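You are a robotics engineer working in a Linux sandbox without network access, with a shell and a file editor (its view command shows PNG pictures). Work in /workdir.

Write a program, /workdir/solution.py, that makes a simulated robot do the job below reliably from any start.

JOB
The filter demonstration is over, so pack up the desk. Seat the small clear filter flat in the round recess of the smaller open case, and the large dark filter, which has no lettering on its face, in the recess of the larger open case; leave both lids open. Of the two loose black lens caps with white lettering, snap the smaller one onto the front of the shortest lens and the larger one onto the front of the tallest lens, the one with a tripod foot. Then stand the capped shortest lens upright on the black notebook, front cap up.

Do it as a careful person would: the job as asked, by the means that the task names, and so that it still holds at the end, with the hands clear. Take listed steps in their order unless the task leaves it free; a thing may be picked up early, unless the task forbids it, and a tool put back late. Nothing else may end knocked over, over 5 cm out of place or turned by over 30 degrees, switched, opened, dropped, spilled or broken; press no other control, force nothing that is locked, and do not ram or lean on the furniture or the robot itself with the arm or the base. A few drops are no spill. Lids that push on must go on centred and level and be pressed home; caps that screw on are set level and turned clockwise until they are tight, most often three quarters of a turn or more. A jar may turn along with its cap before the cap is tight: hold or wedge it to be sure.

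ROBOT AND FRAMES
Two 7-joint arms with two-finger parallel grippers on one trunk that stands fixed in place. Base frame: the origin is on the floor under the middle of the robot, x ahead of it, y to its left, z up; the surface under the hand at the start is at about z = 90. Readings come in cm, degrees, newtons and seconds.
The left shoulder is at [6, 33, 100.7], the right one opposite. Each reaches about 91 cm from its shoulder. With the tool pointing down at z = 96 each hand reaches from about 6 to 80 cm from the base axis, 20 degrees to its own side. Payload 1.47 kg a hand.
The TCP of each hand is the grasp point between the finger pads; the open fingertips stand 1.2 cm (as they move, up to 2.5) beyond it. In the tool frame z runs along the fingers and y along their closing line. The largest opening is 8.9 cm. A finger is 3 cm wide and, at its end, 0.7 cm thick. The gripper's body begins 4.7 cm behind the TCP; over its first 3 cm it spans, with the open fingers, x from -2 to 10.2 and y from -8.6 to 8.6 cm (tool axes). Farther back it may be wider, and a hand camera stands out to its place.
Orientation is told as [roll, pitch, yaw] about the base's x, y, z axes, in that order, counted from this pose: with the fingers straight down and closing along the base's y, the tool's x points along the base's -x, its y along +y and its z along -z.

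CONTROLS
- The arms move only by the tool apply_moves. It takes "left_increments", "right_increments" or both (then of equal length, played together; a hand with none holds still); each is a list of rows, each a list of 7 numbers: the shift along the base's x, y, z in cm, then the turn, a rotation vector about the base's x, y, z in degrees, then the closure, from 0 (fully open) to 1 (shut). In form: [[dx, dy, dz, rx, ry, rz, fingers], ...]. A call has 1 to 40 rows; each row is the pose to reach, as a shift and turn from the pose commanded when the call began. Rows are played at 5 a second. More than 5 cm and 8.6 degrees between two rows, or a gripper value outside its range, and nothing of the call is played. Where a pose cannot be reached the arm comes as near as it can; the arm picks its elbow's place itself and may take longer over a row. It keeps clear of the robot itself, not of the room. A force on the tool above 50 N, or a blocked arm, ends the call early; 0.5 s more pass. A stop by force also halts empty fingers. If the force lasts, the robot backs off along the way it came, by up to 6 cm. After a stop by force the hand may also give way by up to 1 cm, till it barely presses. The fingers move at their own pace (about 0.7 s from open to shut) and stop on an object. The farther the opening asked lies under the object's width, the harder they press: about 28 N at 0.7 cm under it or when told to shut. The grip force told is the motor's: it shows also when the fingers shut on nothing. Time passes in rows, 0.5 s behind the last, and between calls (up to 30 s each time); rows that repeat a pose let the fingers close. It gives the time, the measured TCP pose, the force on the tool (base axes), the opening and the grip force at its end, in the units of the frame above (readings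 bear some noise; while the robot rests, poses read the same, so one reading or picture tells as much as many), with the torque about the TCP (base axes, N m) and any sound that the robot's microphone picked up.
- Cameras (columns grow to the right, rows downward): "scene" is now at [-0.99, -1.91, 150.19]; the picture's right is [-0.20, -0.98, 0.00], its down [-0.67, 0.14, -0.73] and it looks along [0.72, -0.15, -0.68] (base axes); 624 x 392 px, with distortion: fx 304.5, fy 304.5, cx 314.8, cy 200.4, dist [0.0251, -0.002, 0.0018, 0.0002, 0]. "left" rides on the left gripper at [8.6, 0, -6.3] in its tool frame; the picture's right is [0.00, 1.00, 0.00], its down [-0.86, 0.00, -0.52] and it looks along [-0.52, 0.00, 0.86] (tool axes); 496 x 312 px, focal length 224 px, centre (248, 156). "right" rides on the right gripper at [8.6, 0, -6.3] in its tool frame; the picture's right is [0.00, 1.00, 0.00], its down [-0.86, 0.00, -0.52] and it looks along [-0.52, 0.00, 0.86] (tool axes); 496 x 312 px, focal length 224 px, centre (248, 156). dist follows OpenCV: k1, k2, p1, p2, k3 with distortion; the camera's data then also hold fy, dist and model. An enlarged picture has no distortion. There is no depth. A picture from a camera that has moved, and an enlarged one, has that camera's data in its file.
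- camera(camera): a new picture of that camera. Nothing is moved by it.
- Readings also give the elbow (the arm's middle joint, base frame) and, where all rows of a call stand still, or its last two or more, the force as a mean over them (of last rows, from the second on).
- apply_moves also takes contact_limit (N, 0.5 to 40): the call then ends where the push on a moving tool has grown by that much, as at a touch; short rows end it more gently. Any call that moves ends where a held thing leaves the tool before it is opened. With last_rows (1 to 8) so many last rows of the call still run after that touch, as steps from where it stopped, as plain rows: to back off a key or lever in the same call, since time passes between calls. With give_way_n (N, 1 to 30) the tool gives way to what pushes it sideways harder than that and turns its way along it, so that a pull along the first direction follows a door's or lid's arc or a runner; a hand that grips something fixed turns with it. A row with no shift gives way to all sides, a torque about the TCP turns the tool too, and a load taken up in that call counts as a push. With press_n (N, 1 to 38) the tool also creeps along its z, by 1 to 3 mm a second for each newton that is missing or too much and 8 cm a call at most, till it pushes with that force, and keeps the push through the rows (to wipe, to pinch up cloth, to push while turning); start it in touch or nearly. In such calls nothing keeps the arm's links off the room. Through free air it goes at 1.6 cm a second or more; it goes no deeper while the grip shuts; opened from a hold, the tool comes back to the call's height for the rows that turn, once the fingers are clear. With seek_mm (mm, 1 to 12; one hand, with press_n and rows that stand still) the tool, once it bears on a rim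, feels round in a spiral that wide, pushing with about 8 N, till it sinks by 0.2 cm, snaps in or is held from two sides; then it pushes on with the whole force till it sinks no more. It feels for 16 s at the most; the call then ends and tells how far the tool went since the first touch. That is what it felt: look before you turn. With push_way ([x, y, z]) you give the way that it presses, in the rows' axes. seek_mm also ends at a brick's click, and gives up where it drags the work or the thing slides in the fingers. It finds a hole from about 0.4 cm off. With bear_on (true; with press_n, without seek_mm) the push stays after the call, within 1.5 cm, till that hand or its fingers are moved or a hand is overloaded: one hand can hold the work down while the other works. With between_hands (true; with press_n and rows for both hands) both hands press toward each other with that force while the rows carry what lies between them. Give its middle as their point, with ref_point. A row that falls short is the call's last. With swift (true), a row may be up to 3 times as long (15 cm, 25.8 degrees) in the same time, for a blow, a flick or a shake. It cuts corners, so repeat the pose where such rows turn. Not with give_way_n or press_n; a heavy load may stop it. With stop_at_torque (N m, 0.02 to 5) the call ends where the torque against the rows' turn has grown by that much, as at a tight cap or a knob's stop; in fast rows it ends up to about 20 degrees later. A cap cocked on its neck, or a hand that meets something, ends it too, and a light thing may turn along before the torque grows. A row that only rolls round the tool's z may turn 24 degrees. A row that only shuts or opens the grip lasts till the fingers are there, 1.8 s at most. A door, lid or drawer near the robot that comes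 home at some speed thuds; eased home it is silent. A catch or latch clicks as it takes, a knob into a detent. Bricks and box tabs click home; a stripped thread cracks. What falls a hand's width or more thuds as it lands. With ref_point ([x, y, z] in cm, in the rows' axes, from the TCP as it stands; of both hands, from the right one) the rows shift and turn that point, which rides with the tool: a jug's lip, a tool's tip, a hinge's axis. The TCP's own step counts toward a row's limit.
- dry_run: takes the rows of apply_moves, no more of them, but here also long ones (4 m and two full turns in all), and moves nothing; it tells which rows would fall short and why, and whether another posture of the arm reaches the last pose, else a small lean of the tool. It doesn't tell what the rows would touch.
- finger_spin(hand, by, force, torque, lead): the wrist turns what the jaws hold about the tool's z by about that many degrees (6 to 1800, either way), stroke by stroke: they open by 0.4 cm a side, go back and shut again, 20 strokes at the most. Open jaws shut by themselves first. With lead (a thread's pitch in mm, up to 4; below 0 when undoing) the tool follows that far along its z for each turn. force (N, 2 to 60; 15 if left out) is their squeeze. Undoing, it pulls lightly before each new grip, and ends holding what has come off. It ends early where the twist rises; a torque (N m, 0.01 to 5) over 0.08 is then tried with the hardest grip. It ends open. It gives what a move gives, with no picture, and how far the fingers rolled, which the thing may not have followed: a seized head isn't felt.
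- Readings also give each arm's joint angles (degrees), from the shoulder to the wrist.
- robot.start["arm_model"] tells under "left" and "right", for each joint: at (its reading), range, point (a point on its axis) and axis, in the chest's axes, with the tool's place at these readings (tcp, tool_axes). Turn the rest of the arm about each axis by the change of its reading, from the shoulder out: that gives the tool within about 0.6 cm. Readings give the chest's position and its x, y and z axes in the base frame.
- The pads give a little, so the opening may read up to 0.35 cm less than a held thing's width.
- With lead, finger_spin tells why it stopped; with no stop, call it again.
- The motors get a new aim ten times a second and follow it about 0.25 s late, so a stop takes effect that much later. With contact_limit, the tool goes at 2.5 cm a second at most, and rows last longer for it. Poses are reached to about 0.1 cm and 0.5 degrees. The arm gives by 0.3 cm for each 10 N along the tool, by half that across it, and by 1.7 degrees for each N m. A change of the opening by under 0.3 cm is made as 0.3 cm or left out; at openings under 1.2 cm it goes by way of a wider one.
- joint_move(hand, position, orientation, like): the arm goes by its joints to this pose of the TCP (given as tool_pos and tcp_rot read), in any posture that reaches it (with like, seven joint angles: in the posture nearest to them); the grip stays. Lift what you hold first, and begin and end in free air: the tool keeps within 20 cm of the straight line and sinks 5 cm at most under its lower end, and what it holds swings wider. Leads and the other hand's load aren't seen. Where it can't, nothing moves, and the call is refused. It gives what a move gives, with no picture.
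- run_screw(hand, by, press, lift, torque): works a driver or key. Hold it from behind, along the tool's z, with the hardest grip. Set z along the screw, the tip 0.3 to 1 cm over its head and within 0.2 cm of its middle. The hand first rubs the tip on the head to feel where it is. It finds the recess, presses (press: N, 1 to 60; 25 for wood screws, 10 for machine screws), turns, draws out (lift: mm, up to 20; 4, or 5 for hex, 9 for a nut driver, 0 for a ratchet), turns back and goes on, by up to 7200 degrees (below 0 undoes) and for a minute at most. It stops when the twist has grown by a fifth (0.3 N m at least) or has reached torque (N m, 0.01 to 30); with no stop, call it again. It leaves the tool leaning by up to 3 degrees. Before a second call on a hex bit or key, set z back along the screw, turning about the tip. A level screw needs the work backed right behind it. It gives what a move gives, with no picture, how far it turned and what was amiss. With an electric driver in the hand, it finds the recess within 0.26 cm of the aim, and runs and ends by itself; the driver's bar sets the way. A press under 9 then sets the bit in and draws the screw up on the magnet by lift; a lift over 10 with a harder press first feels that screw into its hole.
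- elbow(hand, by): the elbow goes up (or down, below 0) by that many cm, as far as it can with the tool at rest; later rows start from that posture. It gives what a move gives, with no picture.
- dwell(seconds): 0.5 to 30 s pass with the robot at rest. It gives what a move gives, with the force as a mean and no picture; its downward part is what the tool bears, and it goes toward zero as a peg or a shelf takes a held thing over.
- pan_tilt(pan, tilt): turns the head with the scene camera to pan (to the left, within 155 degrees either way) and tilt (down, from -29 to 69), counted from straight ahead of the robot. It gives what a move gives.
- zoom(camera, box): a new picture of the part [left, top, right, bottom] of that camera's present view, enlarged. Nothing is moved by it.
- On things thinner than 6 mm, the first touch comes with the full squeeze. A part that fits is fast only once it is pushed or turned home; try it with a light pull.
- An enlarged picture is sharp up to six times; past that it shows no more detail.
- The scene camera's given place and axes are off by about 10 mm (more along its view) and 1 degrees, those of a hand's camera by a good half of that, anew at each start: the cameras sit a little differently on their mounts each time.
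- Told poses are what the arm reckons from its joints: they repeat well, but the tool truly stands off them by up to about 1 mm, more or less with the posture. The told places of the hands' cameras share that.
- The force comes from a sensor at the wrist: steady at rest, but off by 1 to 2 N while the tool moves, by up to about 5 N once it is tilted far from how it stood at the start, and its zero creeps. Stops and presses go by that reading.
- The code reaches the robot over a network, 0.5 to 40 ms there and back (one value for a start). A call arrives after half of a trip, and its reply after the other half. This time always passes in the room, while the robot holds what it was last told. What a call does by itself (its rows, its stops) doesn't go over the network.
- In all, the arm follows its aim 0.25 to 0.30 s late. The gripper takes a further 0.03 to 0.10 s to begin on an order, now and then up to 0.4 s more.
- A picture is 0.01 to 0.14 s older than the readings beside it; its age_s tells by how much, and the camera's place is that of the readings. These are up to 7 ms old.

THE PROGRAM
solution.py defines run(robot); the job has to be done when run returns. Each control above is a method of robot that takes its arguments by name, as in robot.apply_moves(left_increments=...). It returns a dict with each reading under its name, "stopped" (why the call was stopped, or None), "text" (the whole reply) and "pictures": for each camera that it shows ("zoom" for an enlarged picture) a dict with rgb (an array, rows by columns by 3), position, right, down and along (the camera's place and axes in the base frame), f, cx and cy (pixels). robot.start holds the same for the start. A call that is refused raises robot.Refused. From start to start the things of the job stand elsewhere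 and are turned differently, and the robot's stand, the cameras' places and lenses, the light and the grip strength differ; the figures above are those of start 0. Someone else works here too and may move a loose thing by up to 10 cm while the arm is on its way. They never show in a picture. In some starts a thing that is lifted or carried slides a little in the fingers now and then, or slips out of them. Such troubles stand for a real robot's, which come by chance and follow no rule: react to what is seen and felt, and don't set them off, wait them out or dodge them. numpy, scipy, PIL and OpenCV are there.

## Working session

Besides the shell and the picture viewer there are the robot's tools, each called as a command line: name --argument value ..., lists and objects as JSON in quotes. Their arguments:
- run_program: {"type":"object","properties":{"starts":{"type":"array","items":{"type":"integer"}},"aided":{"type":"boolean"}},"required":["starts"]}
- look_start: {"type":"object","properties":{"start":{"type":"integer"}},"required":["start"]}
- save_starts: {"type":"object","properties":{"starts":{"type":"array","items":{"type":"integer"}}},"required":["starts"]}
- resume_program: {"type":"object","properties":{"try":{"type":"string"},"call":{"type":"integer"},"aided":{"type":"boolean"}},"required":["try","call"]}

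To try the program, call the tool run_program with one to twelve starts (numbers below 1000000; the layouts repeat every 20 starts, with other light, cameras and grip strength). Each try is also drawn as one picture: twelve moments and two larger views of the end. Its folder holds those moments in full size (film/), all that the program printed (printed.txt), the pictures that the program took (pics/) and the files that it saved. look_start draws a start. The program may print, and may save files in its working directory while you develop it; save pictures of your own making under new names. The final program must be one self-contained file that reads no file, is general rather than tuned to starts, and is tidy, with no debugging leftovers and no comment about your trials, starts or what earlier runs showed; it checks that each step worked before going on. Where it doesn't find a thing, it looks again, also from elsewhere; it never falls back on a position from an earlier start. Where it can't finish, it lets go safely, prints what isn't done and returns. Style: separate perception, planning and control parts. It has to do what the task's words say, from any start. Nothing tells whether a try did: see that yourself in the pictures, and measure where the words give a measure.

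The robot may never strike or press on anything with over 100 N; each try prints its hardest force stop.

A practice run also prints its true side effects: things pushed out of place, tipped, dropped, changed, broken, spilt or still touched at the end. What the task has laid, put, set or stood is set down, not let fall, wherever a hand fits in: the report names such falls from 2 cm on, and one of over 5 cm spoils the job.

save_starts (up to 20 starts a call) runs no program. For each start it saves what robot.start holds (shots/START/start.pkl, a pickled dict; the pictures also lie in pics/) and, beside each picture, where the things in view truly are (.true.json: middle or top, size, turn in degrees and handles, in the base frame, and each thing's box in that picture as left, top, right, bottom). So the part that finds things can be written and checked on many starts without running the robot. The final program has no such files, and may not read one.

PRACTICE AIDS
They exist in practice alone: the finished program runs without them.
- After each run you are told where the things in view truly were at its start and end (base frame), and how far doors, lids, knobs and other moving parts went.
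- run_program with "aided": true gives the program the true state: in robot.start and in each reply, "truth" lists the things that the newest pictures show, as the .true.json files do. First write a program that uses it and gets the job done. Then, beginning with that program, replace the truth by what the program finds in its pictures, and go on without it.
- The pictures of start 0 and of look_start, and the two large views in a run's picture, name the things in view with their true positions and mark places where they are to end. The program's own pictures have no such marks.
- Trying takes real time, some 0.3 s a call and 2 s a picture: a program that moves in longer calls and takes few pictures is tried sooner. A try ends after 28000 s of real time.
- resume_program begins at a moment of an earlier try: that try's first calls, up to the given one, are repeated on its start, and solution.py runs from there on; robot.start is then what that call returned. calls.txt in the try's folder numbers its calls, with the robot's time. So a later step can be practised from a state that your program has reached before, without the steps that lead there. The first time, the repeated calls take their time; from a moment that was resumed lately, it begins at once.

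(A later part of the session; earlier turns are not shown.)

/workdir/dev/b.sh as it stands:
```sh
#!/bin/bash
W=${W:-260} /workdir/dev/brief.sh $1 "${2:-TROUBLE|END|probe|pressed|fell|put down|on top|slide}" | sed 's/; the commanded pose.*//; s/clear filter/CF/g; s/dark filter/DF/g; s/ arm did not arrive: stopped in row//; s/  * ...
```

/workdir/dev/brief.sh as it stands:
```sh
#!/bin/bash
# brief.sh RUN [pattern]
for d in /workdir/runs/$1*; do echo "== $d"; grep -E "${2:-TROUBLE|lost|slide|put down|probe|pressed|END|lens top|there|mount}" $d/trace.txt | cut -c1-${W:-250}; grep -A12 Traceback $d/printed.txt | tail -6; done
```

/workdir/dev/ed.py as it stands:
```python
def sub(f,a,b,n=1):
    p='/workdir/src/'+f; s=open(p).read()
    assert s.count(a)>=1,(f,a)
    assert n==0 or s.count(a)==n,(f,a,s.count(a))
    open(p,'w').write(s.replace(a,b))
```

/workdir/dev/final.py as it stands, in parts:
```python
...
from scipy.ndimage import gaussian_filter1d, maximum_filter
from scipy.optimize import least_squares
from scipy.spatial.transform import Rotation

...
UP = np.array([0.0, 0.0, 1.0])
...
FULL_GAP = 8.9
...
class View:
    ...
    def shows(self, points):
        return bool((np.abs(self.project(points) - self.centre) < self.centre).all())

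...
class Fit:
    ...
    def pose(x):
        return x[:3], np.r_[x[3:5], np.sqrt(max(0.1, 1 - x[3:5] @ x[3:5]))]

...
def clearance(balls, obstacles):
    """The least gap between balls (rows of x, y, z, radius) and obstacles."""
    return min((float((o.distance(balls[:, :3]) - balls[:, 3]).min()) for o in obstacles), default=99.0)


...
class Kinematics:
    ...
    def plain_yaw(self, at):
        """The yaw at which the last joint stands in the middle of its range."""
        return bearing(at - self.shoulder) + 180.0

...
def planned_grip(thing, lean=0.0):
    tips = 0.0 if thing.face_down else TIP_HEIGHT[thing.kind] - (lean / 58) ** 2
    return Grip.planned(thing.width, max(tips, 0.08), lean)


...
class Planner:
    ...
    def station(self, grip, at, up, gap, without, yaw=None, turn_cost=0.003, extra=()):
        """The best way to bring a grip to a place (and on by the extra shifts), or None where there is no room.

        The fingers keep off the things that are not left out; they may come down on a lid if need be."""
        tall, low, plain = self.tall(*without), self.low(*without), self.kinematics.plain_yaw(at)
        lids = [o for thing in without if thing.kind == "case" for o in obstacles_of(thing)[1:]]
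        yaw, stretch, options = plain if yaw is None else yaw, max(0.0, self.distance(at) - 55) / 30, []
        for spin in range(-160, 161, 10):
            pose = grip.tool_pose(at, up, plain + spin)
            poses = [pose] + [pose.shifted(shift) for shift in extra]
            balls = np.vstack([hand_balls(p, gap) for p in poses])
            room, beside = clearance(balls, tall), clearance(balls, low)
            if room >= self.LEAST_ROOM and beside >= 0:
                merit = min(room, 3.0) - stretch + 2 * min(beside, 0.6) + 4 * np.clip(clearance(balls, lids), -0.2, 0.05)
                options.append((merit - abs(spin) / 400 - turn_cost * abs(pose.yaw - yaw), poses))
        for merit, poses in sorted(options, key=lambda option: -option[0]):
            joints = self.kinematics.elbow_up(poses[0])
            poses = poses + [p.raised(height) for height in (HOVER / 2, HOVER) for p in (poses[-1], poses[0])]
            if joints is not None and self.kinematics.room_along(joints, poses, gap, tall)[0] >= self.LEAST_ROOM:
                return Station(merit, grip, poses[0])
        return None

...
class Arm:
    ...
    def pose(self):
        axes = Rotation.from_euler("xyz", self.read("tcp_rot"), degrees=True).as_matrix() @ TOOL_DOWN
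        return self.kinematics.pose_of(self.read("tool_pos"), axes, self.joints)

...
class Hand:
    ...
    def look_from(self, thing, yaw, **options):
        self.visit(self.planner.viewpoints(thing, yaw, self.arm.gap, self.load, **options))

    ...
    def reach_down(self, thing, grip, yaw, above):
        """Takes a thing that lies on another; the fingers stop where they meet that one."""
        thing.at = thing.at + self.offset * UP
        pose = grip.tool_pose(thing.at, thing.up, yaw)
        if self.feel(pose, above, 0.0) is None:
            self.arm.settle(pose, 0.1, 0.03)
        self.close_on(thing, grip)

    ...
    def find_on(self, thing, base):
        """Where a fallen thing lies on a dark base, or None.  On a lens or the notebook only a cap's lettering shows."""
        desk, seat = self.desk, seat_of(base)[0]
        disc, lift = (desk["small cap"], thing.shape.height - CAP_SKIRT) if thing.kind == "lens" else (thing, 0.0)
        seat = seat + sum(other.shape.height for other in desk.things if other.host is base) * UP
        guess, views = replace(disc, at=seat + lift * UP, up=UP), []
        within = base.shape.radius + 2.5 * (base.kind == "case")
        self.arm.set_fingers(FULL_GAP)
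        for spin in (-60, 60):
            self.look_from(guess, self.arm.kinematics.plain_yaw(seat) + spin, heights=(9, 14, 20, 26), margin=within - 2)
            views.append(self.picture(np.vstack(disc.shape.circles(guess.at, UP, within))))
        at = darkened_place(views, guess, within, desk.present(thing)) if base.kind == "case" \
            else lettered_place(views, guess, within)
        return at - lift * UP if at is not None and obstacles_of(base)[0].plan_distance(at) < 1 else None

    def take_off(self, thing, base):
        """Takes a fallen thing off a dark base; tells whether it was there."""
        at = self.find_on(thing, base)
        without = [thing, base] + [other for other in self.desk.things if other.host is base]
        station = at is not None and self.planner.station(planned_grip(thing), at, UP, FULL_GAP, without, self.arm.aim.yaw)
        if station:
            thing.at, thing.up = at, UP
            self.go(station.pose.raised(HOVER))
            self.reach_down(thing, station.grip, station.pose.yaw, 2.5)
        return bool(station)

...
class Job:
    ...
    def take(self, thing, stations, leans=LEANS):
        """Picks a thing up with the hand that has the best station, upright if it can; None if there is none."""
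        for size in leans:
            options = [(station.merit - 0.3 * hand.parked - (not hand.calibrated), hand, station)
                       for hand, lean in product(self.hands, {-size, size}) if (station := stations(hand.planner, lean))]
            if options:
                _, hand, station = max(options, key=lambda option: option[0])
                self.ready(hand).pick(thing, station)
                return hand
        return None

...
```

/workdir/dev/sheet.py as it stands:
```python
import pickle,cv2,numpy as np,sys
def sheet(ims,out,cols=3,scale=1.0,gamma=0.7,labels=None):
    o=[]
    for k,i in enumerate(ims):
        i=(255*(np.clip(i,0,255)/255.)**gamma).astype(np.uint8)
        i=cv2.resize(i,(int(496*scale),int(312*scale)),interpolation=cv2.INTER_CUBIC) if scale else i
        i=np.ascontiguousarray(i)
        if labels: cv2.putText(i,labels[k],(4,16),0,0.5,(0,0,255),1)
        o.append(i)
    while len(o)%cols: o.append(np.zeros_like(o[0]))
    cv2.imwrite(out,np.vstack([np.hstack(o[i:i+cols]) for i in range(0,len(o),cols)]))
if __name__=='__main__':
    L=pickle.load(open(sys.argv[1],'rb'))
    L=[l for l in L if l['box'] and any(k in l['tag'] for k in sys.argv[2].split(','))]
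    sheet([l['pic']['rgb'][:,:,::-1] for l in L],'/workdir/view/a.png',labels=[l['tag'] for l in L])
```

```bash
cd /workdir/dev; PYTHONPATH=. python3 - <<'EOF'
from ed import sub
sub('a_head.py','from scipy.optimize import least_squares\n','')
sub('c_plan.py','''                merit = min(room, 3.0) - stretch + 2 * min(beside, 0.6) + 4 * np.clip(clearance(balls, lids), -0.2, 0.05)
''','''                off_lid = np.clip(clearance(balls, lids), -0.2, 0.05)
                merit = min(room, 3.0) - stretch + 2 * min(beside, 0.6) + 4 * off_lid
''')
sub('e_hand.py','''        """Where a fallen thing lies on a dark base, or None.  On a lens or the notebook only a cap's lettering shows."""
''','''        """Where a fallen thing lies on a dark base, or None.  On a lens or the notebook only lettering shows."""
''')
sub('e_hand.py','''        within = base.shape.radius + 2.5 * (base.kind == "case")
''','''        within, plain = base.shape.radius + 2.5 * (base.kind == "case"), self.arm.kinematics.plain_yaw(seat)
''')
sub('e_hand.py','''            self.look_from(guess, self.arm.kinematics.plain_yaw(seat) + spin, heights=(9, 14, 20, 26), margin=within - 2)
''','''            self.look_from(guess, plain + spin, heights=(9, 14, 20, 26), margin=within - 2)
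''')
sub('e_hand.py','''        at = self.find_on(thing, base)
        without = [thing, base] + [other for other in self.desk.things if other.host is base]
        station = at is not None and self.planner.station(planned_grip(thing), at, UP, FULL_GAP, without, self.arm.aim.yaw)
''','''        at, grip = self.find_on(thing, base), planned_grip(thing)
        without = [thing, base] + [other for other in self.desk.things if other.host is base]
        station = at is not None and self.planner.station(grip, at, UP, FULL_GAP, without, self.arm.aim.yaw)
''')
sub('e_hand.py','''            self.reach_down(thing, station.grip, station.pose.yaw, 2.5)
''','''            self.reach_down(thing, grip, station.pose.yaw, 2.5)
''')
sub('f_job.py','''                       for hand, lean in product(self.hands, {-size, size}) if (station := stations(hand.planner, lean))]
''','''                       for hand, lean in product(self.hands, {-size, size})
                       if (station := stations(hand.planner, lean))]
''')
EOF
grep -n "least_squares" *.py | head; bash build.sh; awk 'length>120{print FNR": "$0}' final.py; python3 lint.py final.py; python3 -c "import final, core"; grep -n -i "start\|trial\|run \|debug\|print(" final.py; cp runner.py ../solution.py
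```

```text
bundle.py:19:    r=least_squares(res,used,loss='cauchy',f_scale=.04)
bundle.py:25:                q=least_squares(lambda d:s.miss(*v.rays(e,err),at+np.r_[d,0],UP),[0,0],loss='cauchy',f_scale=.04).x; o.append(q.round(2))
core.py:15:from scipy.optimize import least_squares
dims.py:40:            x=least_squares(res,x0,loss='cauchy',f_scale=reach/6,x_scale=np.r_[1,1,1,.05,.05,.05,np.ones(len(x0)-6)]).x
dims2.py:21:    x=least_squares(res,x0,loss='cauchy',f_scale=reach/6,x_scale=np.r_[1,1,1,.05,.05,.05,np.ones(len(x0)-6)]).x
final.py:15:from scipy.optimize import least_squares
unused def run 2190
undefined set()
99:def between(start, waypoints, step=4.0, turn=7.5):
100:    """Evenly spaced poses from start (left out) through the waypoints."""
103:        swing = abs(goal.yaw - start.yaw) + np.degrees(norm(goal.up - start.up))
104:        count = int(np.ceil(max(norm(goal.at - start.at) / step, swing / turn, 1e-6)))
105:        poses += [start.towards(goal, k / count) for k in range(1, count + 1)]
106:        start = goal
900:def footprint(thing):
1217:    def plain_routes(self, start, goal, loaded):
1219:        short = norm(flat(goal.at - start.at)) < 10
1220:        level = max(start.at[2], goal.at[2], self.desk.height + (0 if loaded or short else 11.0))
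1222:            yield [self.within_reach(start.at_height(z)), self.within_reach(goal.at_height(z)), goal]
1224:    def detour(self, joints, start, goal, loaded, follow):
1226:        tree = [([start], joints)]
1227:        low, high = np.minimum(start.at, goal.at) - [16, 16, 0], np.maximum(start.at, goal.at) + [16, 16, 0]
1230:            aim = start.towards(goal, self.random.uniform())
1248:    def route(self, joints, start, goal, gap, load=()):
1257:        ends = np.vstack([hand_balls(pose, gap, load) for pose in (start, goal)]
1261:            plain = (way for way in self.plain_routes(start, goal, len(load) > 0)
1262:                     if follow(joints, [start] + way) is not None)
1263:            waypoints = next(plain, None) or self.detour(joints, start, goal, len(load) > 0, follow)
1295:    extent = (footprint(thing) @ ways).max(0)
1296:    return np.array([((footprint(other) @ ways).min(0) - extent).max() for other in others])
1320:                and desk.cluttered(footprint(path[-1])).mean() < 0.1:
1341:        self.robot, self.reading, self.sounds = robot, dict(robot.start), []
1364:        start = link.reading
1365:        self.kinematics = Kinematics(start["arm_model"][side], start["chest position"], start["chest axes"])
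1407:        poses = [pose for start, goal in zip((self.aim,) + waypoints, waypoints)
1408:                 for pose in between(start, [goal], step) + [goal] * rest]
1458:        first = link.robot.start["pictures"][name]
2187:                print(f"Not done: putting the {thing.name} on the {host.name}; {self.reasons.get(thing, 'not begun')}.")
```

run_program --starts '[89,91,92,93,94,97]' --aided true

```text
start 89: the program ran to its end; ended at 899 s after 599 calls; force stops 0; side effects: tele collar was changed; picture: runs/042_start89/film.png
truly, at the start (base frame, cm): 58mm UV filter middle [18.3, 47.3, 90.3], turned 4.0 degrees; 58mm UV filter case top [30.8, 71.1, 90.3], turned 175.0 degrees; 77mm polarizing filter middle [33.2, 36.1, 90.2], turned -45.0 degrees; 77mm polarizing filter case top [43.8, 46.7, 90.3], turned 135.0 degrees; standard prime lens middle [48.8, 33.2, 93.6], turned -45.0 degrees; telephoto zoom lens middle [22.6, 65.0, 101.5], turned -45.0 degrees; standard prime rear cap middle [48.8, 33.2, 90.7], turned -45.0 degrees; notebook middle [65.0, 23.7, 90.6], turned -142.0 degrees; telephoto lens focus ring middle [22.6, 65.0, 107.3], turned to 0.0 degrees (shut 0.0, open 110.0); telephoto lens zoom ring middle [22.6, 65.0, 102.5], turned to 0.0 degrees (shut 0.0, open 80.0); tripod collar middle [23.6, 64.1, 97.2], turned to 0.0 degrees (shut 0.0, open 90.0); telephoto zoom rear cap middle [22.6, 65.1, 90.7], turned -45.0 degrees; telephoto zoom front cap middle [12.7, 55.2, 90.4], turned -45.0 degrees; 58mm UV filter case middle [30.8, 71.0, 90.4], turned 175.0 degrees; 58mm UV filter case lid middle [31.5, 78.9, 90.5], turned to 175.0 degrees (shut 0.0, open 175.0); standard prime front cap middle [43.1, 23.3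, 90.4], turned -45.0 degrees
truly, at the end (base frame, cm): 58mm UV filter middle [32.3, 74.8, 90.7], turned 8.0 degrees; 58mm UV filter case top [32.3, 74.8, 90.3], turned 175.0 degrees; 77mm polarizing filter middle [43.8, 46.6, 90.5], turned 3.0 degrees; 77mm polarizing filter case top [43.8, 46.6, 90.3], turned 135.0 degrees; standard prime lens middle [65.0, 23.5, 94.9], turned -44.0 degrees; telephoto zoom lens middle [22.9, 65.0, 101.5], turned -39.0 degrees; standard prime rear cap middle [65.0, 23.5, 92.0], turned -44.0 degrees; notebook middle [65.0, 23.7, 90.6], turned -142.0 degrees; telephoto zoom front cap middle [22.9, 65.0, 112.4], turned -49.0 degrees; telephoto lens focus ring middle [22.9, 65.0, 107.3], turned to 0.0 degrees (shut 0.0, open 110.0); telephoto lens zoom ring middle [22.9, 65.0, 102.5], turned to 0.0 degrees (shut 0.0, open 80.0); tripod collar middle [24.1, 64.4, 97.2], turned to 12.4 degrees (shut 0.0, open 90.0); telephoto zoom rear cap middle [22.9, 65.0, 90.7], turned -40.0 degrees; 58mm UV filter case middle [32.3, 74.8, 90.4], turned 175.0 degrees
truly, parts that move: telephoto lens focus ring turns from 0 (shut) to 110 (open) degrees: 0 at the start, 0 to 0 on the way, 0 at the end; telephoto lens zoom ring turns from 0 (shut) to 80 (open) degrees: 0 at the start, 0 to 0 on the way, 0 at the end; tripod collar turns from 0 (shut) to 90 (open) degrees: 0 at the start, 0 to 12.4 on the way, 12.4 at the end; 58mm UV filter case lid turns from 0 (shut) to 175 (open) degrees: 175 at the start, 175 to 175 on the way, 175 at the end; standard lens focus ring turns from 0 (shut) to 110 (open) degrees: 0 at the start, 0 to 0 on the way, 0 at the end; 77mm polarizing filter case lid turns from 0 (shut) to 175 (open) degrees: 175 at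 the start, 175 to 175 on the way, 175 at the end; 77mm polarizer ring turns from 0 (shut) to 360 (open) degrees: -0 at the start, -0.4 to -0 on the way, -0.4 at the end; 58mm neutral density filter case lid turns from 0 (shut) to 175 (open) degrees: -0 at the start, -0 to -0 on the way, -0 at the end
cpu 21 pics 87

start 91: the program ran to its end; ended at 927 s after 595 calls; force stops 0; side effects: none; picture: runs/042_start91/film.png
truly, at the start (base frame, cm): 58mm UV filter middle [42.2, -8.2, 90.3], turned -135.0 degrees; 58mm UV filter case top [40.3, 7.6, 90.3], turned 36.0 degrees; 77mm polarizing filter middle [44.0, -8.0, 90.9], turned -90.0 degrees; 77mm polarizing filter case top [59.0, -8.0, 90.3], turned 90.0 degrees; standard prime lens middle [53.0, -21.0, 93.6], turned -90.0 degrees; telephoto zoom lens middle [57.0, 20.0, 101.5], turned -90.0 degrees; standard prime rear cap middle [53.0, -21.0, 90.7], turned -90.0 degrees; notebook middle [57.0, -38.0, 90.6], turned -90.0 degrees; telephoto lens focus ring middle [57.0, 20.0, 107.3], turned to 0.0 degrees (shut 0.0, open 110.0); telephoto lens zoom ring middle [57.0, 20.0, 102.5], turned to 0.0 degrees (shut 0.0, open 80.0); 58mm UV filter case middle [40.3, 7.6, 90.4], turned 36.0 degrees; tripod collar middle [57.0, 18.6, 97.2], turned to 0.0 degrees (shut 0.0, open 90.0); telephoto zoom front cap middle [43.0, 20.0, 90.4], turned -90.0 degrees; 58mm UV filter case lid middle [44.9, 1.2, 90.5], turned to 175.0 degrees (shut 0.0, open 175.0); 77mm polarizer ring middle [44.0, -8.0, 91.3], turned to -0.0 degrees (shut 0.0, open 360.0); telephoto zoom rear cap middle [57.0, 20.0, 90.7], turned -90.0 degrees
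truly, at the end (base frame, cm): 58mm UV filter middle [40.1, 7.6, 90.7], turned -83.0 degrees; 58mm UV filter case top [40.1, 7.6, 90.3], turned 37.0 degrees; 77mm polarizing filter middle [59.0, -8.0, 90.5], turned -105.0 degrees; 77mm polarizing filter case top [59.0, -8.0, 90.3], turned 90.0 degrees; standard prime lens middle [57.2, -37.9, 94.9], turned -84.0 degrees; telephoto zoom lens middle [57.0, 20.0, 101.5], turned -90.0 degrees; standard prime rear cap middle [57.2, -37.9, 92.0], turned -84.0 degrees; notebook middle [57.0, -38.0, 90.6], turned -90.0 degrees
truly, parts that move: telephoto lens focus ring turns from 0 (shut) to 110 (open) degrees: 0 at the start, 0 to 0 on the way, 0 at the end; telephoto lens zoom ring turns from 0 (shut) to 80 (open) degrees: 0 at the start, 0 to 0 on the way, 0 at the end; tripod collar turns from 0 (shut) to 90 (open) degrees: 0 at the start, 0 to 0 on the way, 0 at the end; 58mm UV filter case lid turns from 0 (shut) to 175 (open) degrees: 175 at the start, 175 to 175 on the way, 175 at the end; 77mm polarizer ring turns from 0 (shut) to 360 (open) degrees: -0 at the start, -0.3 to 0.4 on the way, 0.4 at the end; standard lens focus ring turns from 0 (shut) to 110 (open) degrees: 0 at the start, 0 to 0.9 on the way, 0.9 at the end; 77mm polarizing filter case lid turns from 0 (shut) to 175 (open) degrees: 175 at the start, 175 to 175 on the way, 175 at the end; 58mm neutral density filter case lid turns from 0 (shut) to 175 (open) degrees: -0 at the start, -0 to -0 on the way, -0 at the end
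cpu 19 pics 89

start 92: the program ran to its end; ended at 823 s after 531 calls; force stops 0; side effects: none; picture: runs/042_start92/film.png
truly, at the start (base frame, cm): 58mm UV filter middle [48.7, -1.8, 90.3], turned -75.0 degrees; 58mm UV filter case top [42.2, 7.9, 90.3], turned 84.0 degrees; 77mm polarizing filter middle [49.0, -8.0, 90.6], turned -90.0 degrees; 77mm polarizing filter case top [64.0, -8.0, 90.3], turned 90.0 degrees; standard prime lens middle [58.0, -21.0, 93.6], turned -90.0 degrees; telephoto zoom lens middle [62.0, 20.0, 101.5], turned -90.0 degrees; standard prime rear cap middle [58.0, -21.0, 90.7], turned -90.0 degrees; notebook middle [62.0, -38.0, 90.6], turned -90.0 degrees; telephoto lens focus ring middle [62.0, 20.0, 107.3], turned to 0.0 degrees (shut 0.0, open 110.0); telephoto lens zoom ring middle [62.0, 20.0, 102.5], turned to 0.0 degrees (shut 0.0, open 80.0); 58mm UV filter case middle [42.2, 7.9, 90.4], turned 84.0 degrees; telephoto zoom front cap middle [48.0, 20.0, 90.4], turned -90.0 degrees; 58mm UV filter case lid middle [50.0, 7.1, 90.5], turned to 175.0 degrees (shut 0.0, open 175.0); tripod collar middle [62.0, 18.6, 97.2], turned to 0.0 degrees (shut 0.0, open 90.0); standard prime front cap middle [47.0, -24.0, 90.4], turned -90.0 degrees; 77mm polarizer ring middle [49.0, -8.0, 91.0], turned to 0.0 degrees (shut 0.0, open 360.0)
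truly, at the end (base frame, cm): 58mm UV filter middle [42.3, 7.9, 90.7], turned -71.0 degrees; 58mm UV filter case top [42.3, 7.9, 90.3], turned 84.0 degrees; 77mm polarizing filter middle [64.0, -8.1, 90.5], turned -86.0 degrees; 77mm polarizing filter case top [64.1, -8.0, 90.3], turned 90.0 degrees; standard prime lens middle [62.3, -38.2, 94.9], turned -88.0 degrees; telephoto zoom lens middle [62.1, 20.0, 101.5], turned -90.0 degrees; standard prime rear cap middle [62.3, -38.2, 92.0], turned -88.0 degrees; notebook middle [62.0, -38.0, 90.6], turned -90.0 degrees
truly, parts that move: telephoto lens focus ring turns from 0 (shut) to 110 (open) degrees: 0 at the start, 0 to 0 on the way, 0 at the end; telephoto lens zoom ring turns from 0 (shut) to 80 (open) degrees: 0 at the start, 0 to 0 on the way, 0 at the end; 58mm UV filter case lid turns from 0 (shut) to 175 (open) degrees: 175 at the start, 175 to 175 on the way, 175 at the end; tripod collar turns from 0 (shut) to 90 (open) degrees: 0 at the start, 0 to 0 on the way, 0 at the end; 77mm polarizer ring turns from 0 (shut) to 360 (open) degrees: 0 at the start, -7 to 0 on the way, -6.7 at the end; standard lens focus ring turns from 0 (shut) to 110 (open) degrees: 0 at the start, 0 to 0 on the way, 0 at the end; 77mm polarizing filter case lid turns from 0 (shut) to 175 (open) degrees: 175 at the start, 175 to 175 on the way, 175 at the end; focus hold button slides from 0 (shut) to 1 (open) mm: -0 at the start, -0 to -0 on the way, -0 at the end
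cpu 17 pics 76

start 93: the program ran to its end; ended at 867 s after 558 calls; force stops 0; side effects: none; picture: runs/042_start93/film.png
truly, at the start (base frame, cm): 58mm UV filter middle [36.7, 8.2, 90.3], turned 56.0 degrees; 58mm UV filter case top [55.4, 24.2, 90.3], turned -98.0 degrees; 77mm polarizing filter middle [39.2, 6.9, 90.9], turned -90.0 degrees; 77mm polarizing filter case top [54.0, 7.0, 90.3], turned 90.0 degrees; standard prime lens middle [48.0, -6.0, 93.6], turned -90.0 degrees; telephoto zoom lens middle [52.0, 35.0, 101.5], turned -90.0 degrees; standard prime rear cap middle [48.0, -6.0, 90.7], turned -90.0 degrees; notebook middle [52.4, -24.1, 90.6], turned 17.0 degrees; telephoto lens focus ring middle [52.0, 35.0, 107.3], turned to 0.0 degrees (shut 0.0, open 110.0); standard lens focus ring middle [48.0, -6.0, 94.9], turned to 0.0 degrees (shut 0.0, open 110.0); standard prime front cap middle [37.0, -9.0, 90.4], turned -90.0 degrees; telephoto lens zoom ring middle [52.0, 35.0, 102.5], turned to 0.0 degrees (shut 0.0, open 80.0); 77mm polarizer ring middle [39.2, 6.9, 91.3], turned to -0.0 degrees (shut 0.0, open 360.0); tripod collar middle [52.0, 33.6, 97.2], turned to 0.0 degrees (shut 0.0, open 90.0); telephoto zoom front cap middle [38.0, 35.0, 90.4], turned -90.0 degrees; 58mm UV filter case lid middle [47.6, 25.3, 90.5], turned to 175.0 degrees (shut 0.0, open 175.0)
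truly, at the end (base frame, cm): 58mm UV filter middle [57.0, 20.3, 90.7], turned 88.0 degrees; 58mm UV filter case top [57.0, 20.3, 90.3], turned -99.0 degrees; 77mm polarizing filter middle [54.0, 7.0, 90.5], turned -51.0 degrees; 77mm polarizing filter case top [54.0, 7.0, 90.3], turned 90.0 degrees; standard prime lens middle [52.9, -23.8, 94.9], turned -92.0 degrees; telephoto zoom lens middle [52.0, 34.9, 101.5], turned -90.0 degrees; standard prime rear cap middle [52.9, -23.8, 92.0], turned -92.0 degrees; notebook middle [52.4, -24.1, 90.6], turned 17.0 degrees
truly, parts that move: telephoto lens focus ring turns from 0 (shut) to 110 (open) degrees: 0 at the start, 0 to 0 on the way, 0 at the end; standard lens focus ring turns from 0 (shut) to 110 (open) degrees: 0 at the start, 0 to 0 on the way, 0 at the end; telephoto lens zoom ring turns from 0 (shut) to 80 (open) degrees: 0 at the start, 0 to 0 on the way, 0 at the end; 77mm polarizer ring turns from 0 (shut) to 360 (open) degrees: -0 at the start, -0.2 to -0 on the way, -0.1 at the end; tripod collar turns from 0 (shut) to 90 (open) degrees: 0 at the start, 0 to 0 on the way, 0 at the end; 58mm UV filter case lid turns from 0 (shut) to 175 (open) degrees: 175 at the start, 175 to 175 on the way, 175 at the end; 77mm polarizing filter case lid turns from 0 (shut) to 175 (open) degrees: 175 at the start, 175 to 175 on the way, 175 at the end; 58mm neutral density filter case lid turns from 0 (shut) to 175 (open) degrees: -0 at the start, -0 to -0 on the way, -0 at the end
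cpu 21 pics 83

start 94: the program ran to its end; ended at 768 s after 503 calls; force stops 0; side effects: none; picture: runs/042_start94/film.png
truly, at the start (base frame, cm): 58mm UV filter middle [28.5, 3.8, 90.3], turned 115.0 degrees; 58mm UV filter case top [66.1, 9.7, 90.3], turned 48.0 degrees; 77mm polarizing filter middle [34.0, -13.0, 90.2], turned -90.0 degrees; 77mm polarizing filter case top [49.0, -13.0, 90.3], turned 90.0 degrees; standard prime lens middle [43.0, -26.0, 93.6], turned -90.0 degrees; telephoto zoom lens middle [47.0, 15.0, 101.5], turned -90.0 degrees; standard prime rear cap middle [43.0, -26.0, 90.7], turned -90.0 degrees; notebook middle [47.0, -43.0, 90.6], turned -90.0 degrees; telephoto lens focus ring middle [47.0, 15.0, 107.3], turned to 0.0 degrees (shut 0.0, open 110.0); telephoto lens zoom ring middle [47.0, 15.0, 102.5], turned to 0.0 degrees (shut 0.0, open 80.0); standard lens focus ring middle [43.0, -26.0, 94.9], turned to 0.0 degrees (shut 0.0, open 110.0); tripod collar middle [47.0, 13.6, 97.2], turned to 0.0 degrees (shut 0.0, open 90.0); standard prime front cap middle [32.0, -29.0, 90.4], turned -90.0 degrees; 77mm polarizer ring middle [34.0, -13.0, 90.6], turned to -0.0 degrees (shut 0.0, open 360.0); telephoto zoom front cap middle [33.0, 15.0, 90.4], turned -90.0 degrees; 77mm polarizing filter case middle [49.0, -13.0, 90.4], turned 90.0 degrees
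truly, at the end (base frame, cm): 58mm UV filter middle [66.0, 9.7, 90.7], turned 117.0 degrees; 58mm UV filter case top [66.1, 9.7, 90.3], turned 49.0 degrees; 77mm polarizing filter middle [49.1, -13.0, 90.5], turned -92.0 degrees; 77mm polarizing filter case top [49.0, -13.0, 90.3], turned 90.0 degrees; standard prime lens middle [47.1, -43.1, 94.9], turned -94.0 degrees; telephoto zoom lens middle [47.1, 15.1, 101.5], turned -90.0 degrees; standard prime rear cap middle [47.1, -43.1, 92.0], turned -94.0 degrees; notebook middle [47.0, -43.0, 90.6], turned -90.0 degrees
truly, parts that move: telephoto lens focus ring turns from 0 (shut) to 110 (open) degrees: 0 at the start, 0 to 0 on the way, 0 at the end; telephoto lens zoom ring turns from 0 (shut) to 80 (open) degrees: 0 at the start, 0 to 0 on the way, 0 at the end; standard lens focus ring turns from 0 (shut) to 110 (open) degrees: 0 at the start, 0 to 0 on the way, 0 at the end; tripod collar turns from 0 (shut) to 90 (open) degrees: 0 at the start, 0 to 0 on the way, 0 at the end; 77mm polarizer ring turns from 0 (shut) to 360 (open) degrees: -0 at the start, -0.3 to 0.1 on the way, 0.1 at the end; 77mm polarizing filter case lid turns from 0 (shut) to 175 (open) degrees: 175 at the start, 175 to 175 on the way, 175 at the end; 58mm neutral density filter case lid turns from 0 (shut) to 175 (open) degrees: -0 at the start, -0 to -0 on the way, -0 at the end; 58mm UV filter case lid turns from 0 (shut) to 175 (open) degrees: 175 at the start, 175 to 175 on the way, 175 at the end
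cpu 15 pics 72

start 97: the program ran to its end; ended at 1077 s after 679 calls; force stops 0; side effects: none; picture: runs/042_start97/film.png
truly, at the start (base frame, cm): 58mm UV filter middle [45.8, -3.6, 90.3], turned 108.0 degrees; 58mm UV filter case top [60.2, 2.2, 90.3], turned -146.0 degrees; 77mm polarizing filter middle [39.0, -8.0, 90.2], turned -90.0 degrees; 77mm polarizing filter case top [54.0, -8.0, 90.3], turned 90.0 degrees; standard prime lens middle [48.0, -21.0, 93.6], turned -90.0 degrees; telephoto zoom lens middle [52.0, 20.0, 101.5], turned -90.0 degrees; standard prime rear cap middle [48.0, -21.0, 90.7], turned -90.0 degrees; notebook middle [52.0, -38.0, 90.6], turned -90.0 degrees; telephoto lens focus ring middle [52.0, 20.0, 107.3], turned to 0.0 degrees (shut 0.0, open 110.0); standard lens focus ring middle [48.0, -21.0, 94.9], turned to 0.0 degrees (shut 0.0, open 110.0); telephoto lens zoom ring middle [52.0, 20.0, 102.5], turned to 0.0 degrees (shut 0.0, open 80.0); standard prime front cap middle [37.0, -24.0, 90.4], turned -90.0 degrees; 77mm polarizer ring middle [39.0, -8.0, 90.6], turned to -0.0 degrees (shut 0.0, open 360.0); tripod collar middle [52.0, 18.6, 97.2], turned to 0.0 degrees (shut 0.0, open 90.0); telephoto zoom front cap middle [38.0, 20.0, 90.4], turned -90.0 degrees; 77mm polarizing filter case middle [54.0, -8.0, 90.4], turned 90.0 degrees
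truly, at the end (base frame, cm): 58mm UV filter middle [60.1, 2.1, 90.7], turned 64.0 degrees; 58mm UV filter case top [60.2, 2.2, 90.3], turned -146.0 degrees; 77mm polarizing filter middle [54.0, -7.9, 90.5], turned -91.0 degrees; 77mm polarizing filter case top [54.0, -8.0, 90.3], turned 90.0 degrees; standard prime lens middle [52.2, -37.9, 94.9], turned -92.0 degrees; telephoto zoom lens middle [52.0, 20.0, 101.5], turned -90.0 degrees; standard prime rear cap middle [52.2, -37.9, 92.0], turned -92.0 degrees; notebook middle [52.0, -38.0, 90.6], turned -90.0 degrees
truly, parts that move: telephoto lens focus ring turns from 0 (shut) to 110 (open) degrees: 0 at the start, 0 to 0 on the way, 0 at the end; standard lens focus ring turns from 0 (shut) to 110 (open) degrees: 0 at the start, 0 to 0 on the way, 0 at the end; telephoto lens zoom ring turns from 0 (shut) to 80 (open) degrees: 0 at the start, 0 to 0 on the way, 0 at the end; 77mm polarizer ring turns from 0 (shut) to 360 (open) degrees: -0 at the start, -0.1 to -0 on the way, -0.1 at the end; tripod collar turns from 0 (shut) to 90 (open) degrees: 0 at the start, 0 to 0 on the way, 0 at the end; 58mm UV filter case lid turns from 0 (shut) to 175 (open) degrees: 175 at the start, 175 to 175 on the way, 175 at the end; 77mm polarizing filter case lid turns from 0 (shut) to 175 (open) degrees: 175 at the start, 175 to 175 on the way, 175 at the end; 58mm polarizing filter case lid turns from 0 (shut) to 175 (open) degrees: -0 at the start, -0 to -0 on the way, -0 at the end
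cpu 21 pics 114
```

```bash
cd /workdir; dev/b.sh 042; echo; grep -n "tall lens\|slide\|TROUBLE" runs/042_start89/trace.txt | cut -c1-200 | head -70
```

```text
== 042_start89
197s #30 slide small case [30.8 71.1 t0 z90.0 y175.0] [1.6 3.9 0. ] [0. 0. 0.] left (merit 2.40 yaw 257 lean 30)
360s #45 probe CF 0.32 0.66 0.06
471s #53 probe DF 0.32 0.76 0.11
480s #53 TROUBLE the DF did not lie flat in its recess
493s #53 put down DF [31.8 44.6 t0 z90.0 y-27.0] [31.9 44.6 90. ] -0.03
614s #64 probe DF 0.30 0.70 0.05
724s #72 pressed small cap [49.3 33.2 t0 z96.1 y-38.0] 20 snap None 0.27 short lens [49.3 33.2 t0 z90.8 y-45.0]
832s #80 pressed large cap [22.9 65.0 t0 z112.0 y-49.0] 20 snap None 0.13 tall lens [22.9 65.0 t0 z90.8 y-39.0]
END CF: [0. 0. 0.3] t0/0 z[90.3, 91.0] | DF: [0. 0. 0.1] t0/0 z[90.3, 90.8] | small cap: [0. 0. 2.9] t0/0 z[97.4, 98.2] | large cap: [ 0. 0. 10.9] t0/0 z[112.0, 112.7] | short lens: [ 0. -0.2 4.3] t0/0 z[92.1, 97.6]
== 042_start91
222s #28 TROUBLE the right 8 (right hand): the held thing left the tool
222s #28 fell DF [51.7 -0.4 t7 z89.8 y-96.0] [55.9 3.8 90. ] [55.9 3.8 96. ]
232s #30 on top DF [51.7 -0.4 t7 z89.8 y-96.0] large case None
264s #35 TROUBLE the fingers missed the DF
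275s #37 on top DF [51.7 0.0 t7 z89.9 y-97.0] large case None
330s #41 put down DF [63.7 4.0 t0 z90.0 y-88.0] [63.6 4. 90. ] -0.04
513s #58 probe CF 0.29 0.59 0.01
625s #66 probe DF 0.29 0.69 0.06
732s #74 pressed small cap [53.2 -21.0 t0 z96.1 y-89.0] 20 snap None 0.16 short lens [53.2 -21.0 t0 z90.8 y-90.0]
853s #82 pressed large cap [57.0 20.0 t0 z112.0 y-84.0] 20 snap None 0.13 tall lens [57.0 20.0 t0 z90.8 y-90.0]
END CF: [ 0. -0.1 0.3] t0/0 z[90.3, 91.0] | DF: [0. 0. 0.1] t0/0 z[90.3, 90.8] | small cap: [0. 0. 2.9] t0/0 z[97.4, 98.2] | large cap: [ 0. 0. 10.8] t0/0 z[112.0, 112.7] | short lens: [0.2 0.1 4.3] t0/0 z[92.1, 97.6]
== 042_start92
233s #28 put down DF [68.8 -20.0 t0 z90.0 y-86.0] [ 69. -20.1 89.9] 0.08
402s #45 probe CF 0.39 0.67 -0.01
514s #53 probe DF 0.35 0.74 0.05
622s #61 pressed small cap [58.2 -21.1 t0 z96.1 y-90.0] 20 snap None 0.17 short lens [58.2 -21.1 t0 z90.8 y-90.0]
746s #69 pressed large cap [62.1 20.0 t0 z112.0 y-86.0] 20 snap None 0.13 tall lens [62.1 20.0 t0 z90.8 y-90.0]
END CF: [0.1 0. 0.3] t0/0 z[90.3, 91.0] | DF: [ 0. -0.1 0.1] t0/0 z[90.3, 90.8] | small cap: [0. 0. 2.9] t0/0 z[97.4, 98.2] | large cap: [ 0. 0. 10.8] t0/0 z[112.0, 112.7] | short lens: [ 0.3 -0.2 4.3] t0/0 z[92.1, 97.6]
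== 042_start93
236s #28 put down DF [37.3 18.8 t0 z90.0 y-86.0] [37.3 18.8 90. ] -0.01
289s #37 slide small case [55.4 24.2 t0 z90.0 y-98.0] [ 1.6 -3.9 0. ] [0. 0. 0.] left (merit 2.74 yaw 120 lean 30)
461s #52 probe CF 0.33 0.66 0.04
562s #60 probe DF 0.37 0.75 0.04
681s #68 pressed small cap [48.1 -6.1 t0 z96.1 y-95.0] 20 snap None 0.18 short lens [48.1 -6.1 t0 z90.8 y-90.0]
792s #76 pressed large cap [52.0 34.9 t0 z112.0 y-86.0] 17 snap None 0.16 tall lens [52.0 34.9 t0 z90.8 y-90.0]
END CF: [0. 0. 0.3] t0/0 z[90.3, 91.0] | DF: [0. 0. 0.1] t0/0 z[90.3, 90.8] | small cap: [0. 0. 2.9] t0/0 z[97.4, 98.2] | large cap: [ 0. 0. 10.8] t0/0 z[112.0, 112.7] | short lens: [0.5 0.3 4.3] t0/0 z[92.1, 97.6]
== 042_start94
351s #41 probe CF 0.36 0.73 0.08
464s #49 probe DF 0.36 0.73 0.03
571s #57 pressed small cap [43.0 -25.9 t0 z96.1 y-88.0] 20 snap None 0.13 short lens [43.0 -25.9 t0 z90.8 y-90.0]
697s #65 pressed large cap [47.1 15.1 t0 z112.0 y-90.0] 20 snap None 0.13 tall lens [47.1 15.1 t0 z90.8 y-90.0]
END CF: [-0.1 0. 0.3] t1/0 z[90.3, 91.1] | DF: [0.1 0. 0.1] t0/0 z[90.3, 90.8] | small cap: [0. 0. 2.9] t0/0 z[97.4, 98.2] | large cap: [ 0. 0. 10.8] t0/0 z[112.0, 112.7] | short lens: [ 0.1 -0.1 4.3] t0/0 z[92.1, 97.6]
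== 042_start97
366s #42 probe CF 0.30 0.61 0.02
422s #49 TROUBLE the right 5 (right hand): the held thing left the tool
422s #49 fell DF [39.6 -8.0 t0 z90.0 y-92.0] [46.9 -8.8 89.9] [47. -8.8 96. ]
433s #51 on top DF [39.6 -8.0 t0 z90.0 y-92.0] large case None
577s #66 probe DF 0.33 0.73 0.06
630s #73 TROUBLE the right 9 (right hand): the held thing left the tool
630s #73 fell small cap [46.0 -21.1 t0 z96.3 y-91.0] [ 46.2 -20.1 89.9] [ 46.2 -20.1 101.7]
640s #75 on top small cap [46.0 -21.1 t0 z96.3 y-91.0] short lens [ 45.93066515 -20.93045854 95.91393201]
666s #75 put down small cap [35.8 -23.0 t0 z90.0 y-98.0] [ 36. -23. 89.9] -0.30
794s #86 pressed small cap [48.4 -21.1 t0 z96.1 y-101.0] 20 snap None 0.22 short lens [48.4 -21.1 t0 z90.8 y-90.0]
860s #93 TROUBLE the left 8 (left hand): the held thing left the tool
860s #93 fell large cap [40.4 20.3 t4 z89.9 y-91.0] [40.4 20.4 89.9] [ 40.4 20.3 117.6]
870s #95 on top large cap [40.4 20.4 t0 z90.0 y-91.0] tall lens None
1000s #107 pressed large cap [52.0 20.0 t0 z112.0 y-86.0] 20 snap None 0.12 tall lens [52.0 20.0 t0 z90.8 y-90.0]
END CF: [-0.1 -0.1 0.3] t0/0 z[90.3, 91.0] | DF: [0. 0.1 0.1] t0/0 z[90.3, 90.8] | small cap: [0. 0. 2.9] t0/0 z[97.4, 98.2] | large cap: [ 0. 0. 10.8] t0/0 z[112.0, 112.7] | short lens: [0.2 0.1 4.3] t0/0 z[92.1, 97.6]

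24:28s #5 seen tall lens 0.75 [22.37 65.21 90.  ] 0 MOVED
26:32s #6 seen tall lens 0.45 [24.72 62.71 90.  ] 0 
54:99s #13 seen tall lens 0.31 [23.36 64.13 90.  ] 0 
62:104s #14 recognise tall lens [22.63 65.08 90.03] 0.91 1.00
64:109s #15 recognise tall lens [22.67 65.06 90.02] 0.85 1.00
65:109s #15 measured tall lens [22.6 65.0 t0 z90.8 y-45.0] (0.06,0.18,90.00 t0.3 s0.84 v1.00) (0.06,0.06,90.00 t0.0 s0.86 v1.00)
66:109s #15 yaw tall lens [22.6 65.0 t0 z90.8 y-45.0] 0.00
68:114s #16 seen tall lens 0.63 [22.65 65.1  90.  ] 0 
107:168s #25 seen tall lens 0.60 [22.72 65.11 90.  ] 0 
120:186s #28 seen tall lens 0.65 [23.   64.74 90.  ] 0 
133:197s #30 slide small case [30.8 71.1 t0 z90.0 y175.0] [1.6 3.9 0. ] [0. 0. 0.] left (merit 2.40 yaw 257 lean 30)
139:231s #32 seen tall lens 0.65 [22.72 65.12 90.  ] 0 
150:248s #35 seen tall lens 0.60 [22.87 64.89 90.  ] 0 
164:264s #38 seen tall lens 0.64 [22.72 65.15 90.  ] 0 
175:280s #41 seen tall lens 0.54 [22.7  65.05 90.  ] 0 
218:369s #46 seen tall lens 0.51 [23.12 64.81 90.  ] 0 
271:480s #53 TROUBLE the dark filter did not lie flat in its recess
277:500s #54 seen tall lens 0.51 [23.18 64.69 90.  ] 0 
290:517s #57 seen tall lens 0.51 [23.18 64.74 90.  ] 0 
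303:534s #60 seen tall lens 0.82 [22.92 64.92 90.  ] 0 
393:733s #73 seen tall lens 0.92 [22.92 64.97 90.  ] 0 
397:737s #74 recognise tall lens [22.91 64.97 90.  ] 0.85 1.00
399:742s #75 recognise tall lens [22.86 65.   90.  ] 0.94 1.00
400:742s #75 measured tall lens [22.9 64.9 t0 z90.8 y-39.0] (-0.00,0.13,89.97 t0.2 s0.84 v1.00) (-0.02,0.08,89.98 t0.0 s0.84 v1.00)
401:742s #75 yaw tall lens [22.9 64.9 t0 z90.8 y-39.0] 0.00
403:747s #76 seen tall lens 0.76 [22.88 65.   90.  ] 0 
422:779s #80 confirmed tall lens [22.9 64.9 t0 z90.8 y-39.0] (0.00,0.09,89.98 t0.0 s0.86 v0.66)
442:832s #80 pressed large cap [22.9 65.0 t0 z112.0 y-49.0] 20 snap None 0.13 tall lens [22.9 65.0 t0 z90.8 y-39.0]
```

View /workdir/runs/042_start89/film.png

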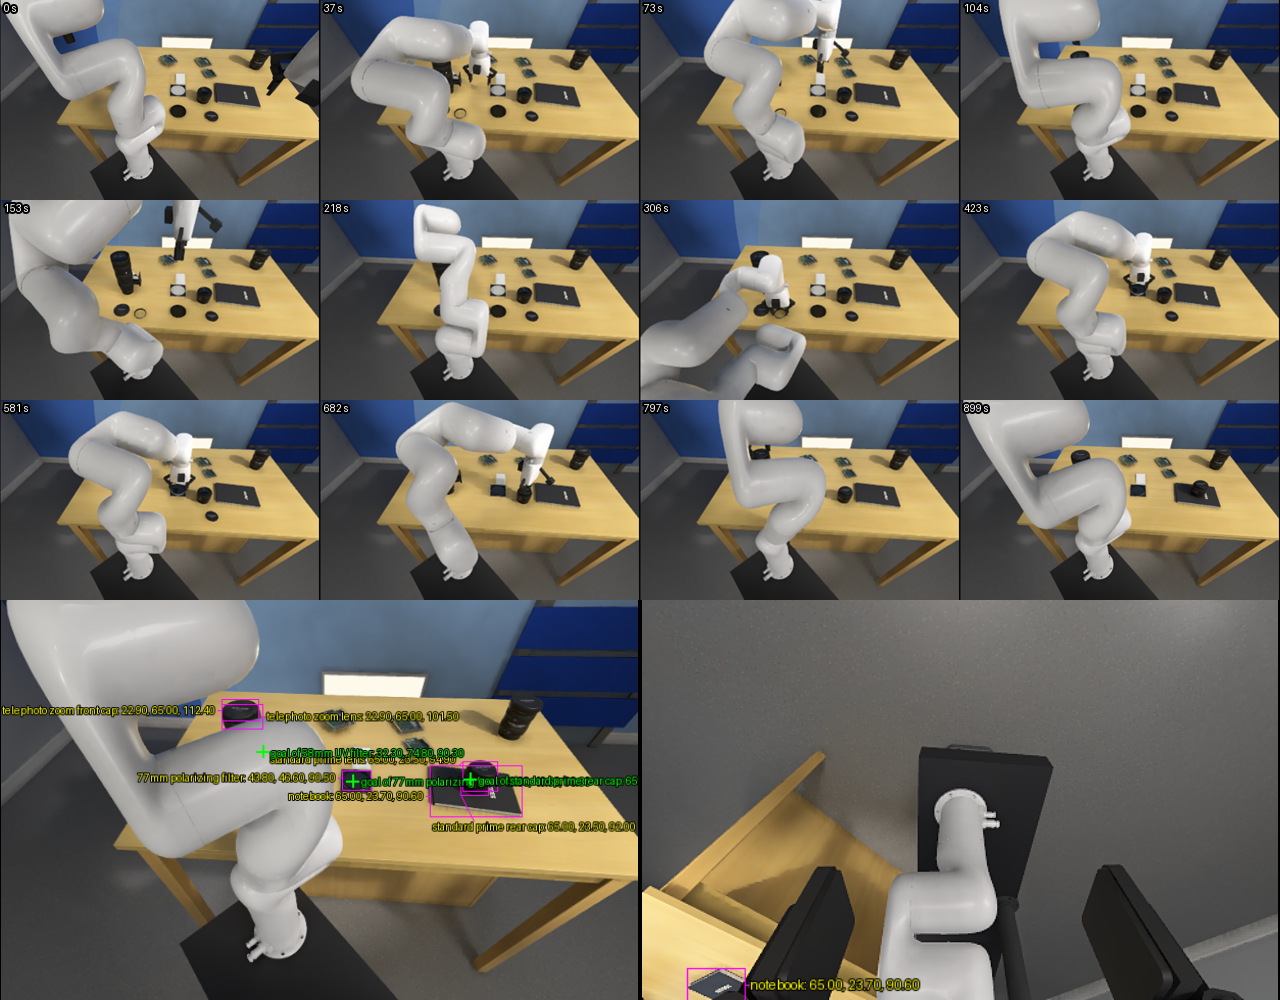

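```bash
cd /workdir; cat dev/show.py; cat dev/aid.py; grep -h "yaw tall lens" runs/0[34]*/trace.txt -H | awk '{print $1, $(NF-1), $NF}' | sed 's/runs.//; s/.trace.txt:[0-9]*s//' | awk '!s[$1]++' | awk '{gsub(/y|\]/,"",$2); d=($3-$2+540)%360-180; printf "%s:%d ", $1, d}'
```

```text
import sys,glob,pickle; sys.path.insert(0,'/workdir/dev')
from trace_run import *
from sheet import sheet
def load(run): return pickle.load(open(glob.glob(f'/workdir/runs/{run}*/log.pkl')[0],'rb'))
def tool(l):
    h=l['cam']; ax=Rotation.from_euler('xyz',l['read'][h+'_tcp_rot'],degrees=True).as_matrix()@TOOL_DOWN
    up=-ax[:,2]; return Pose(np.array(l['read'][h+'_tool_pos']),bearing(leaning(up).T@-ax[:,0]),up),l['read'][h+'_finger_gap']
def mk(l,err=None):
    m=Mount(l['pic']); m.gains=l.get('gains',m.gains)
    if err is not None: m.error=np.array(err,float)
    v=View(l['pic'],m)
    if l['cam']!='scene': v.cover(finger_hulls(*tool(l)))
    return v
def overlay(v,shape,at,up=UP,reach=.2,k=2):
    im=cv2.resize((255*(v.rgb/255)**.7).astype(np.uint8),None,fx=k,fy=k,interpolation=cv2.INTER_CUBIC)
    e,_=trace(v,shape,at,up,reach)
    if len(e):
        m=shape.miss(*v.rays(e),at,up)
        for p,d in zip(e,m): cv2.circle(im,tuple(((p+.5)*k).astype(int)),2,(0,255,0) if abs(d)<.06 else (255,0,0) if d>0 else (0,0,255),-1)
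    return im
def save(ims,cols=2):
    while len(ims)%cols: ims.append(0*ims[0])
    cv2.imwrite('/workdir/view/a.png',np.vstack([np.hstack(ims[i:i+cols]) for i in range(0,len(ims),cols)])[...,::-1])
def known_desk(l,without=()):
    D=Desk()
    for t in D.things:
        x=l['T'].get(TN.get(t.name))
        if x and t.name not in without:
            c=np.array(x.get('top',x.get('centre')),float); t.at=flat(c)+(90+t.rest_height)*UP; t.doubt=.3
            t.yaw=x['yaw']-(90 if t.kind=='case' else 0)
    return D
def loud(): core.NOTE[0]=lambda *a,level=0: print(*[x.name if isinstance(x,Thing) else f'({x.at.round(2)} t{tilt_of(x.up):.1f} s{x.support:.2f} v{x.seen:.2f})' if isinstance(x,Fit) else x for x in a])
if __name__=='__main__':
    L=load(sys.argv[1]); idx=eval(sys.argv[2]); sheet([L[i-1]['pic']['rgb'][...,::-1] for i in idx],'/workdir/view/a.png',labels=[str(i) for i in idx],cols=3)
from core import *
import pickle
class Rec:
    """wraps the robot: keeps the truth and every picture"""
    def __init__(s,robot):
        s.r=robot; s.start=robot.start; s.Refused=robot.Refused; s.T={}; s.log=[]; s.last={}; s.tag=''; s.take(robot.start)
    def take(s,r):
        for t in r.get('truth') or []: s.T[t['name']]={**s.T.get(t['name'],{}),**t}
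        s.last.update({k:v for k,v in r.items() if k not in('pictures','truth','text')})
    def __getattr__(s,n):
        def f(**kw):
            r=getattr(s.r,n)(**kw); s.take(r)
            for c,p in r['pictures'].items():
                s.log.append(dict(tag=s.tag,cam=kw.get('camera',c),box=kw.get('box'),pic=p,read=dict(s.last),T=dict(s.T)))
            return r
        return f
    def save(s,n='log.pkl'): pickle.dump(s.log,open(n,'wb'))
    def c(s,n): t=s.T[n]; return np.array(t.get('centre',t.get('top')),float)
NAMES=dict(uv='58mm UV filter',pol='77mm polarizing filter',c58='58mm UV filter case',c77='77mm polarizing filter case',prime='standard prime lens',tele='telephoto zoom lens',cap58='standard prime front cap',cap77='telephoto zoom front cap',book='notebook')
def true_obstacles(rec):
    t=rec.c(NAMES['tele']); yaw=rec.T[NAMES['tele']]['yaw']
    return [Obstacle(t,113,4.4),Obstacle(t+5.8*heading(yaw),104.5,0.3,(2,2),yaw),Obstacle(rec.c(NAMES['prime']),97,3.8)]
def zoom_at(link,cam,pose,c,w):
    ax=pose.axes; pos=pose.at+ax@[8.6,0,-6.3]; r=ax@[0,1,0]; d=ax@[-.856,0,-.517]; a=ax@[-.517,0,.856]
    v=c-pos; z=v@a; u,vv=248+224.3*(v@r)/z,156+224.3*(v@d)/z; w=w*224.3/z; hh=w*312/496
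    box=[max(0,int(u-w)),max(0,int(vv-hh)),min(496,int(u+w)),min(312,int(vv+hh))]
    return link.call('zoom',camera=cam,box=box)['pictures']['zoom']
def park(arm):
    k=arm.kinematics; s=1 if arm.side=='left' else -1
    at=k.shoulder+heading(s*85)*30; at[2]=126
    p=Pose(at,k.plain_yaw(at))
    if arm.aim.at[2]<122:
        at=arm.aim.at; d=flat(at-k.shoulder)
        arm.move(arm.aim.at_height(max(at[2],104)), Pose(flat(k.shoulder)+unit(d)*min(norm(d),48)+UP*123,arm.aim.yaw))
    arm.swing(p,k.elbow_up(p))
def ready(arm,goal):
    k=arm.kinematics; d=flat(goal.at-k.shoulder); at=flat(k.shoulder)+unit(d)*np.clip(norm(d),25,46)+UP*123
    p=Pose(at,goal.yaw); arm.swing(p,k.elbow_up(p))
030_start52:-3 030_start53:0 030_start60:0 030_start68:6 030_start69:0 030_start74:0 031_start60:0 032_start61:0 032_start63:0 033_start61:0 033_start63:0 033_start64:0 033_start71:0 033_start77:0 033_start78:0 035_start205:0 036_start40:0 036_start44:0 037_start205:0 037_start87:0 037_start90:0 037_start95:0 037_start96:0 037_start99:0 038_start64:0 038_start96:0 039_start80:0 039_start81:9 039_start82:0 039_start83:3 039_start84:0 039_start96:0 040_start80:0 040_start85:0 040_start87:0 040_start96:0 040_start98:0 040_start99:0 041_start86:0 041_start87:0 041_start88:0 041_start98:0 042_start89:45 042_start91:0 042_start92:-3 042_start93:0 042_start94:0 042_start97:0 
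```

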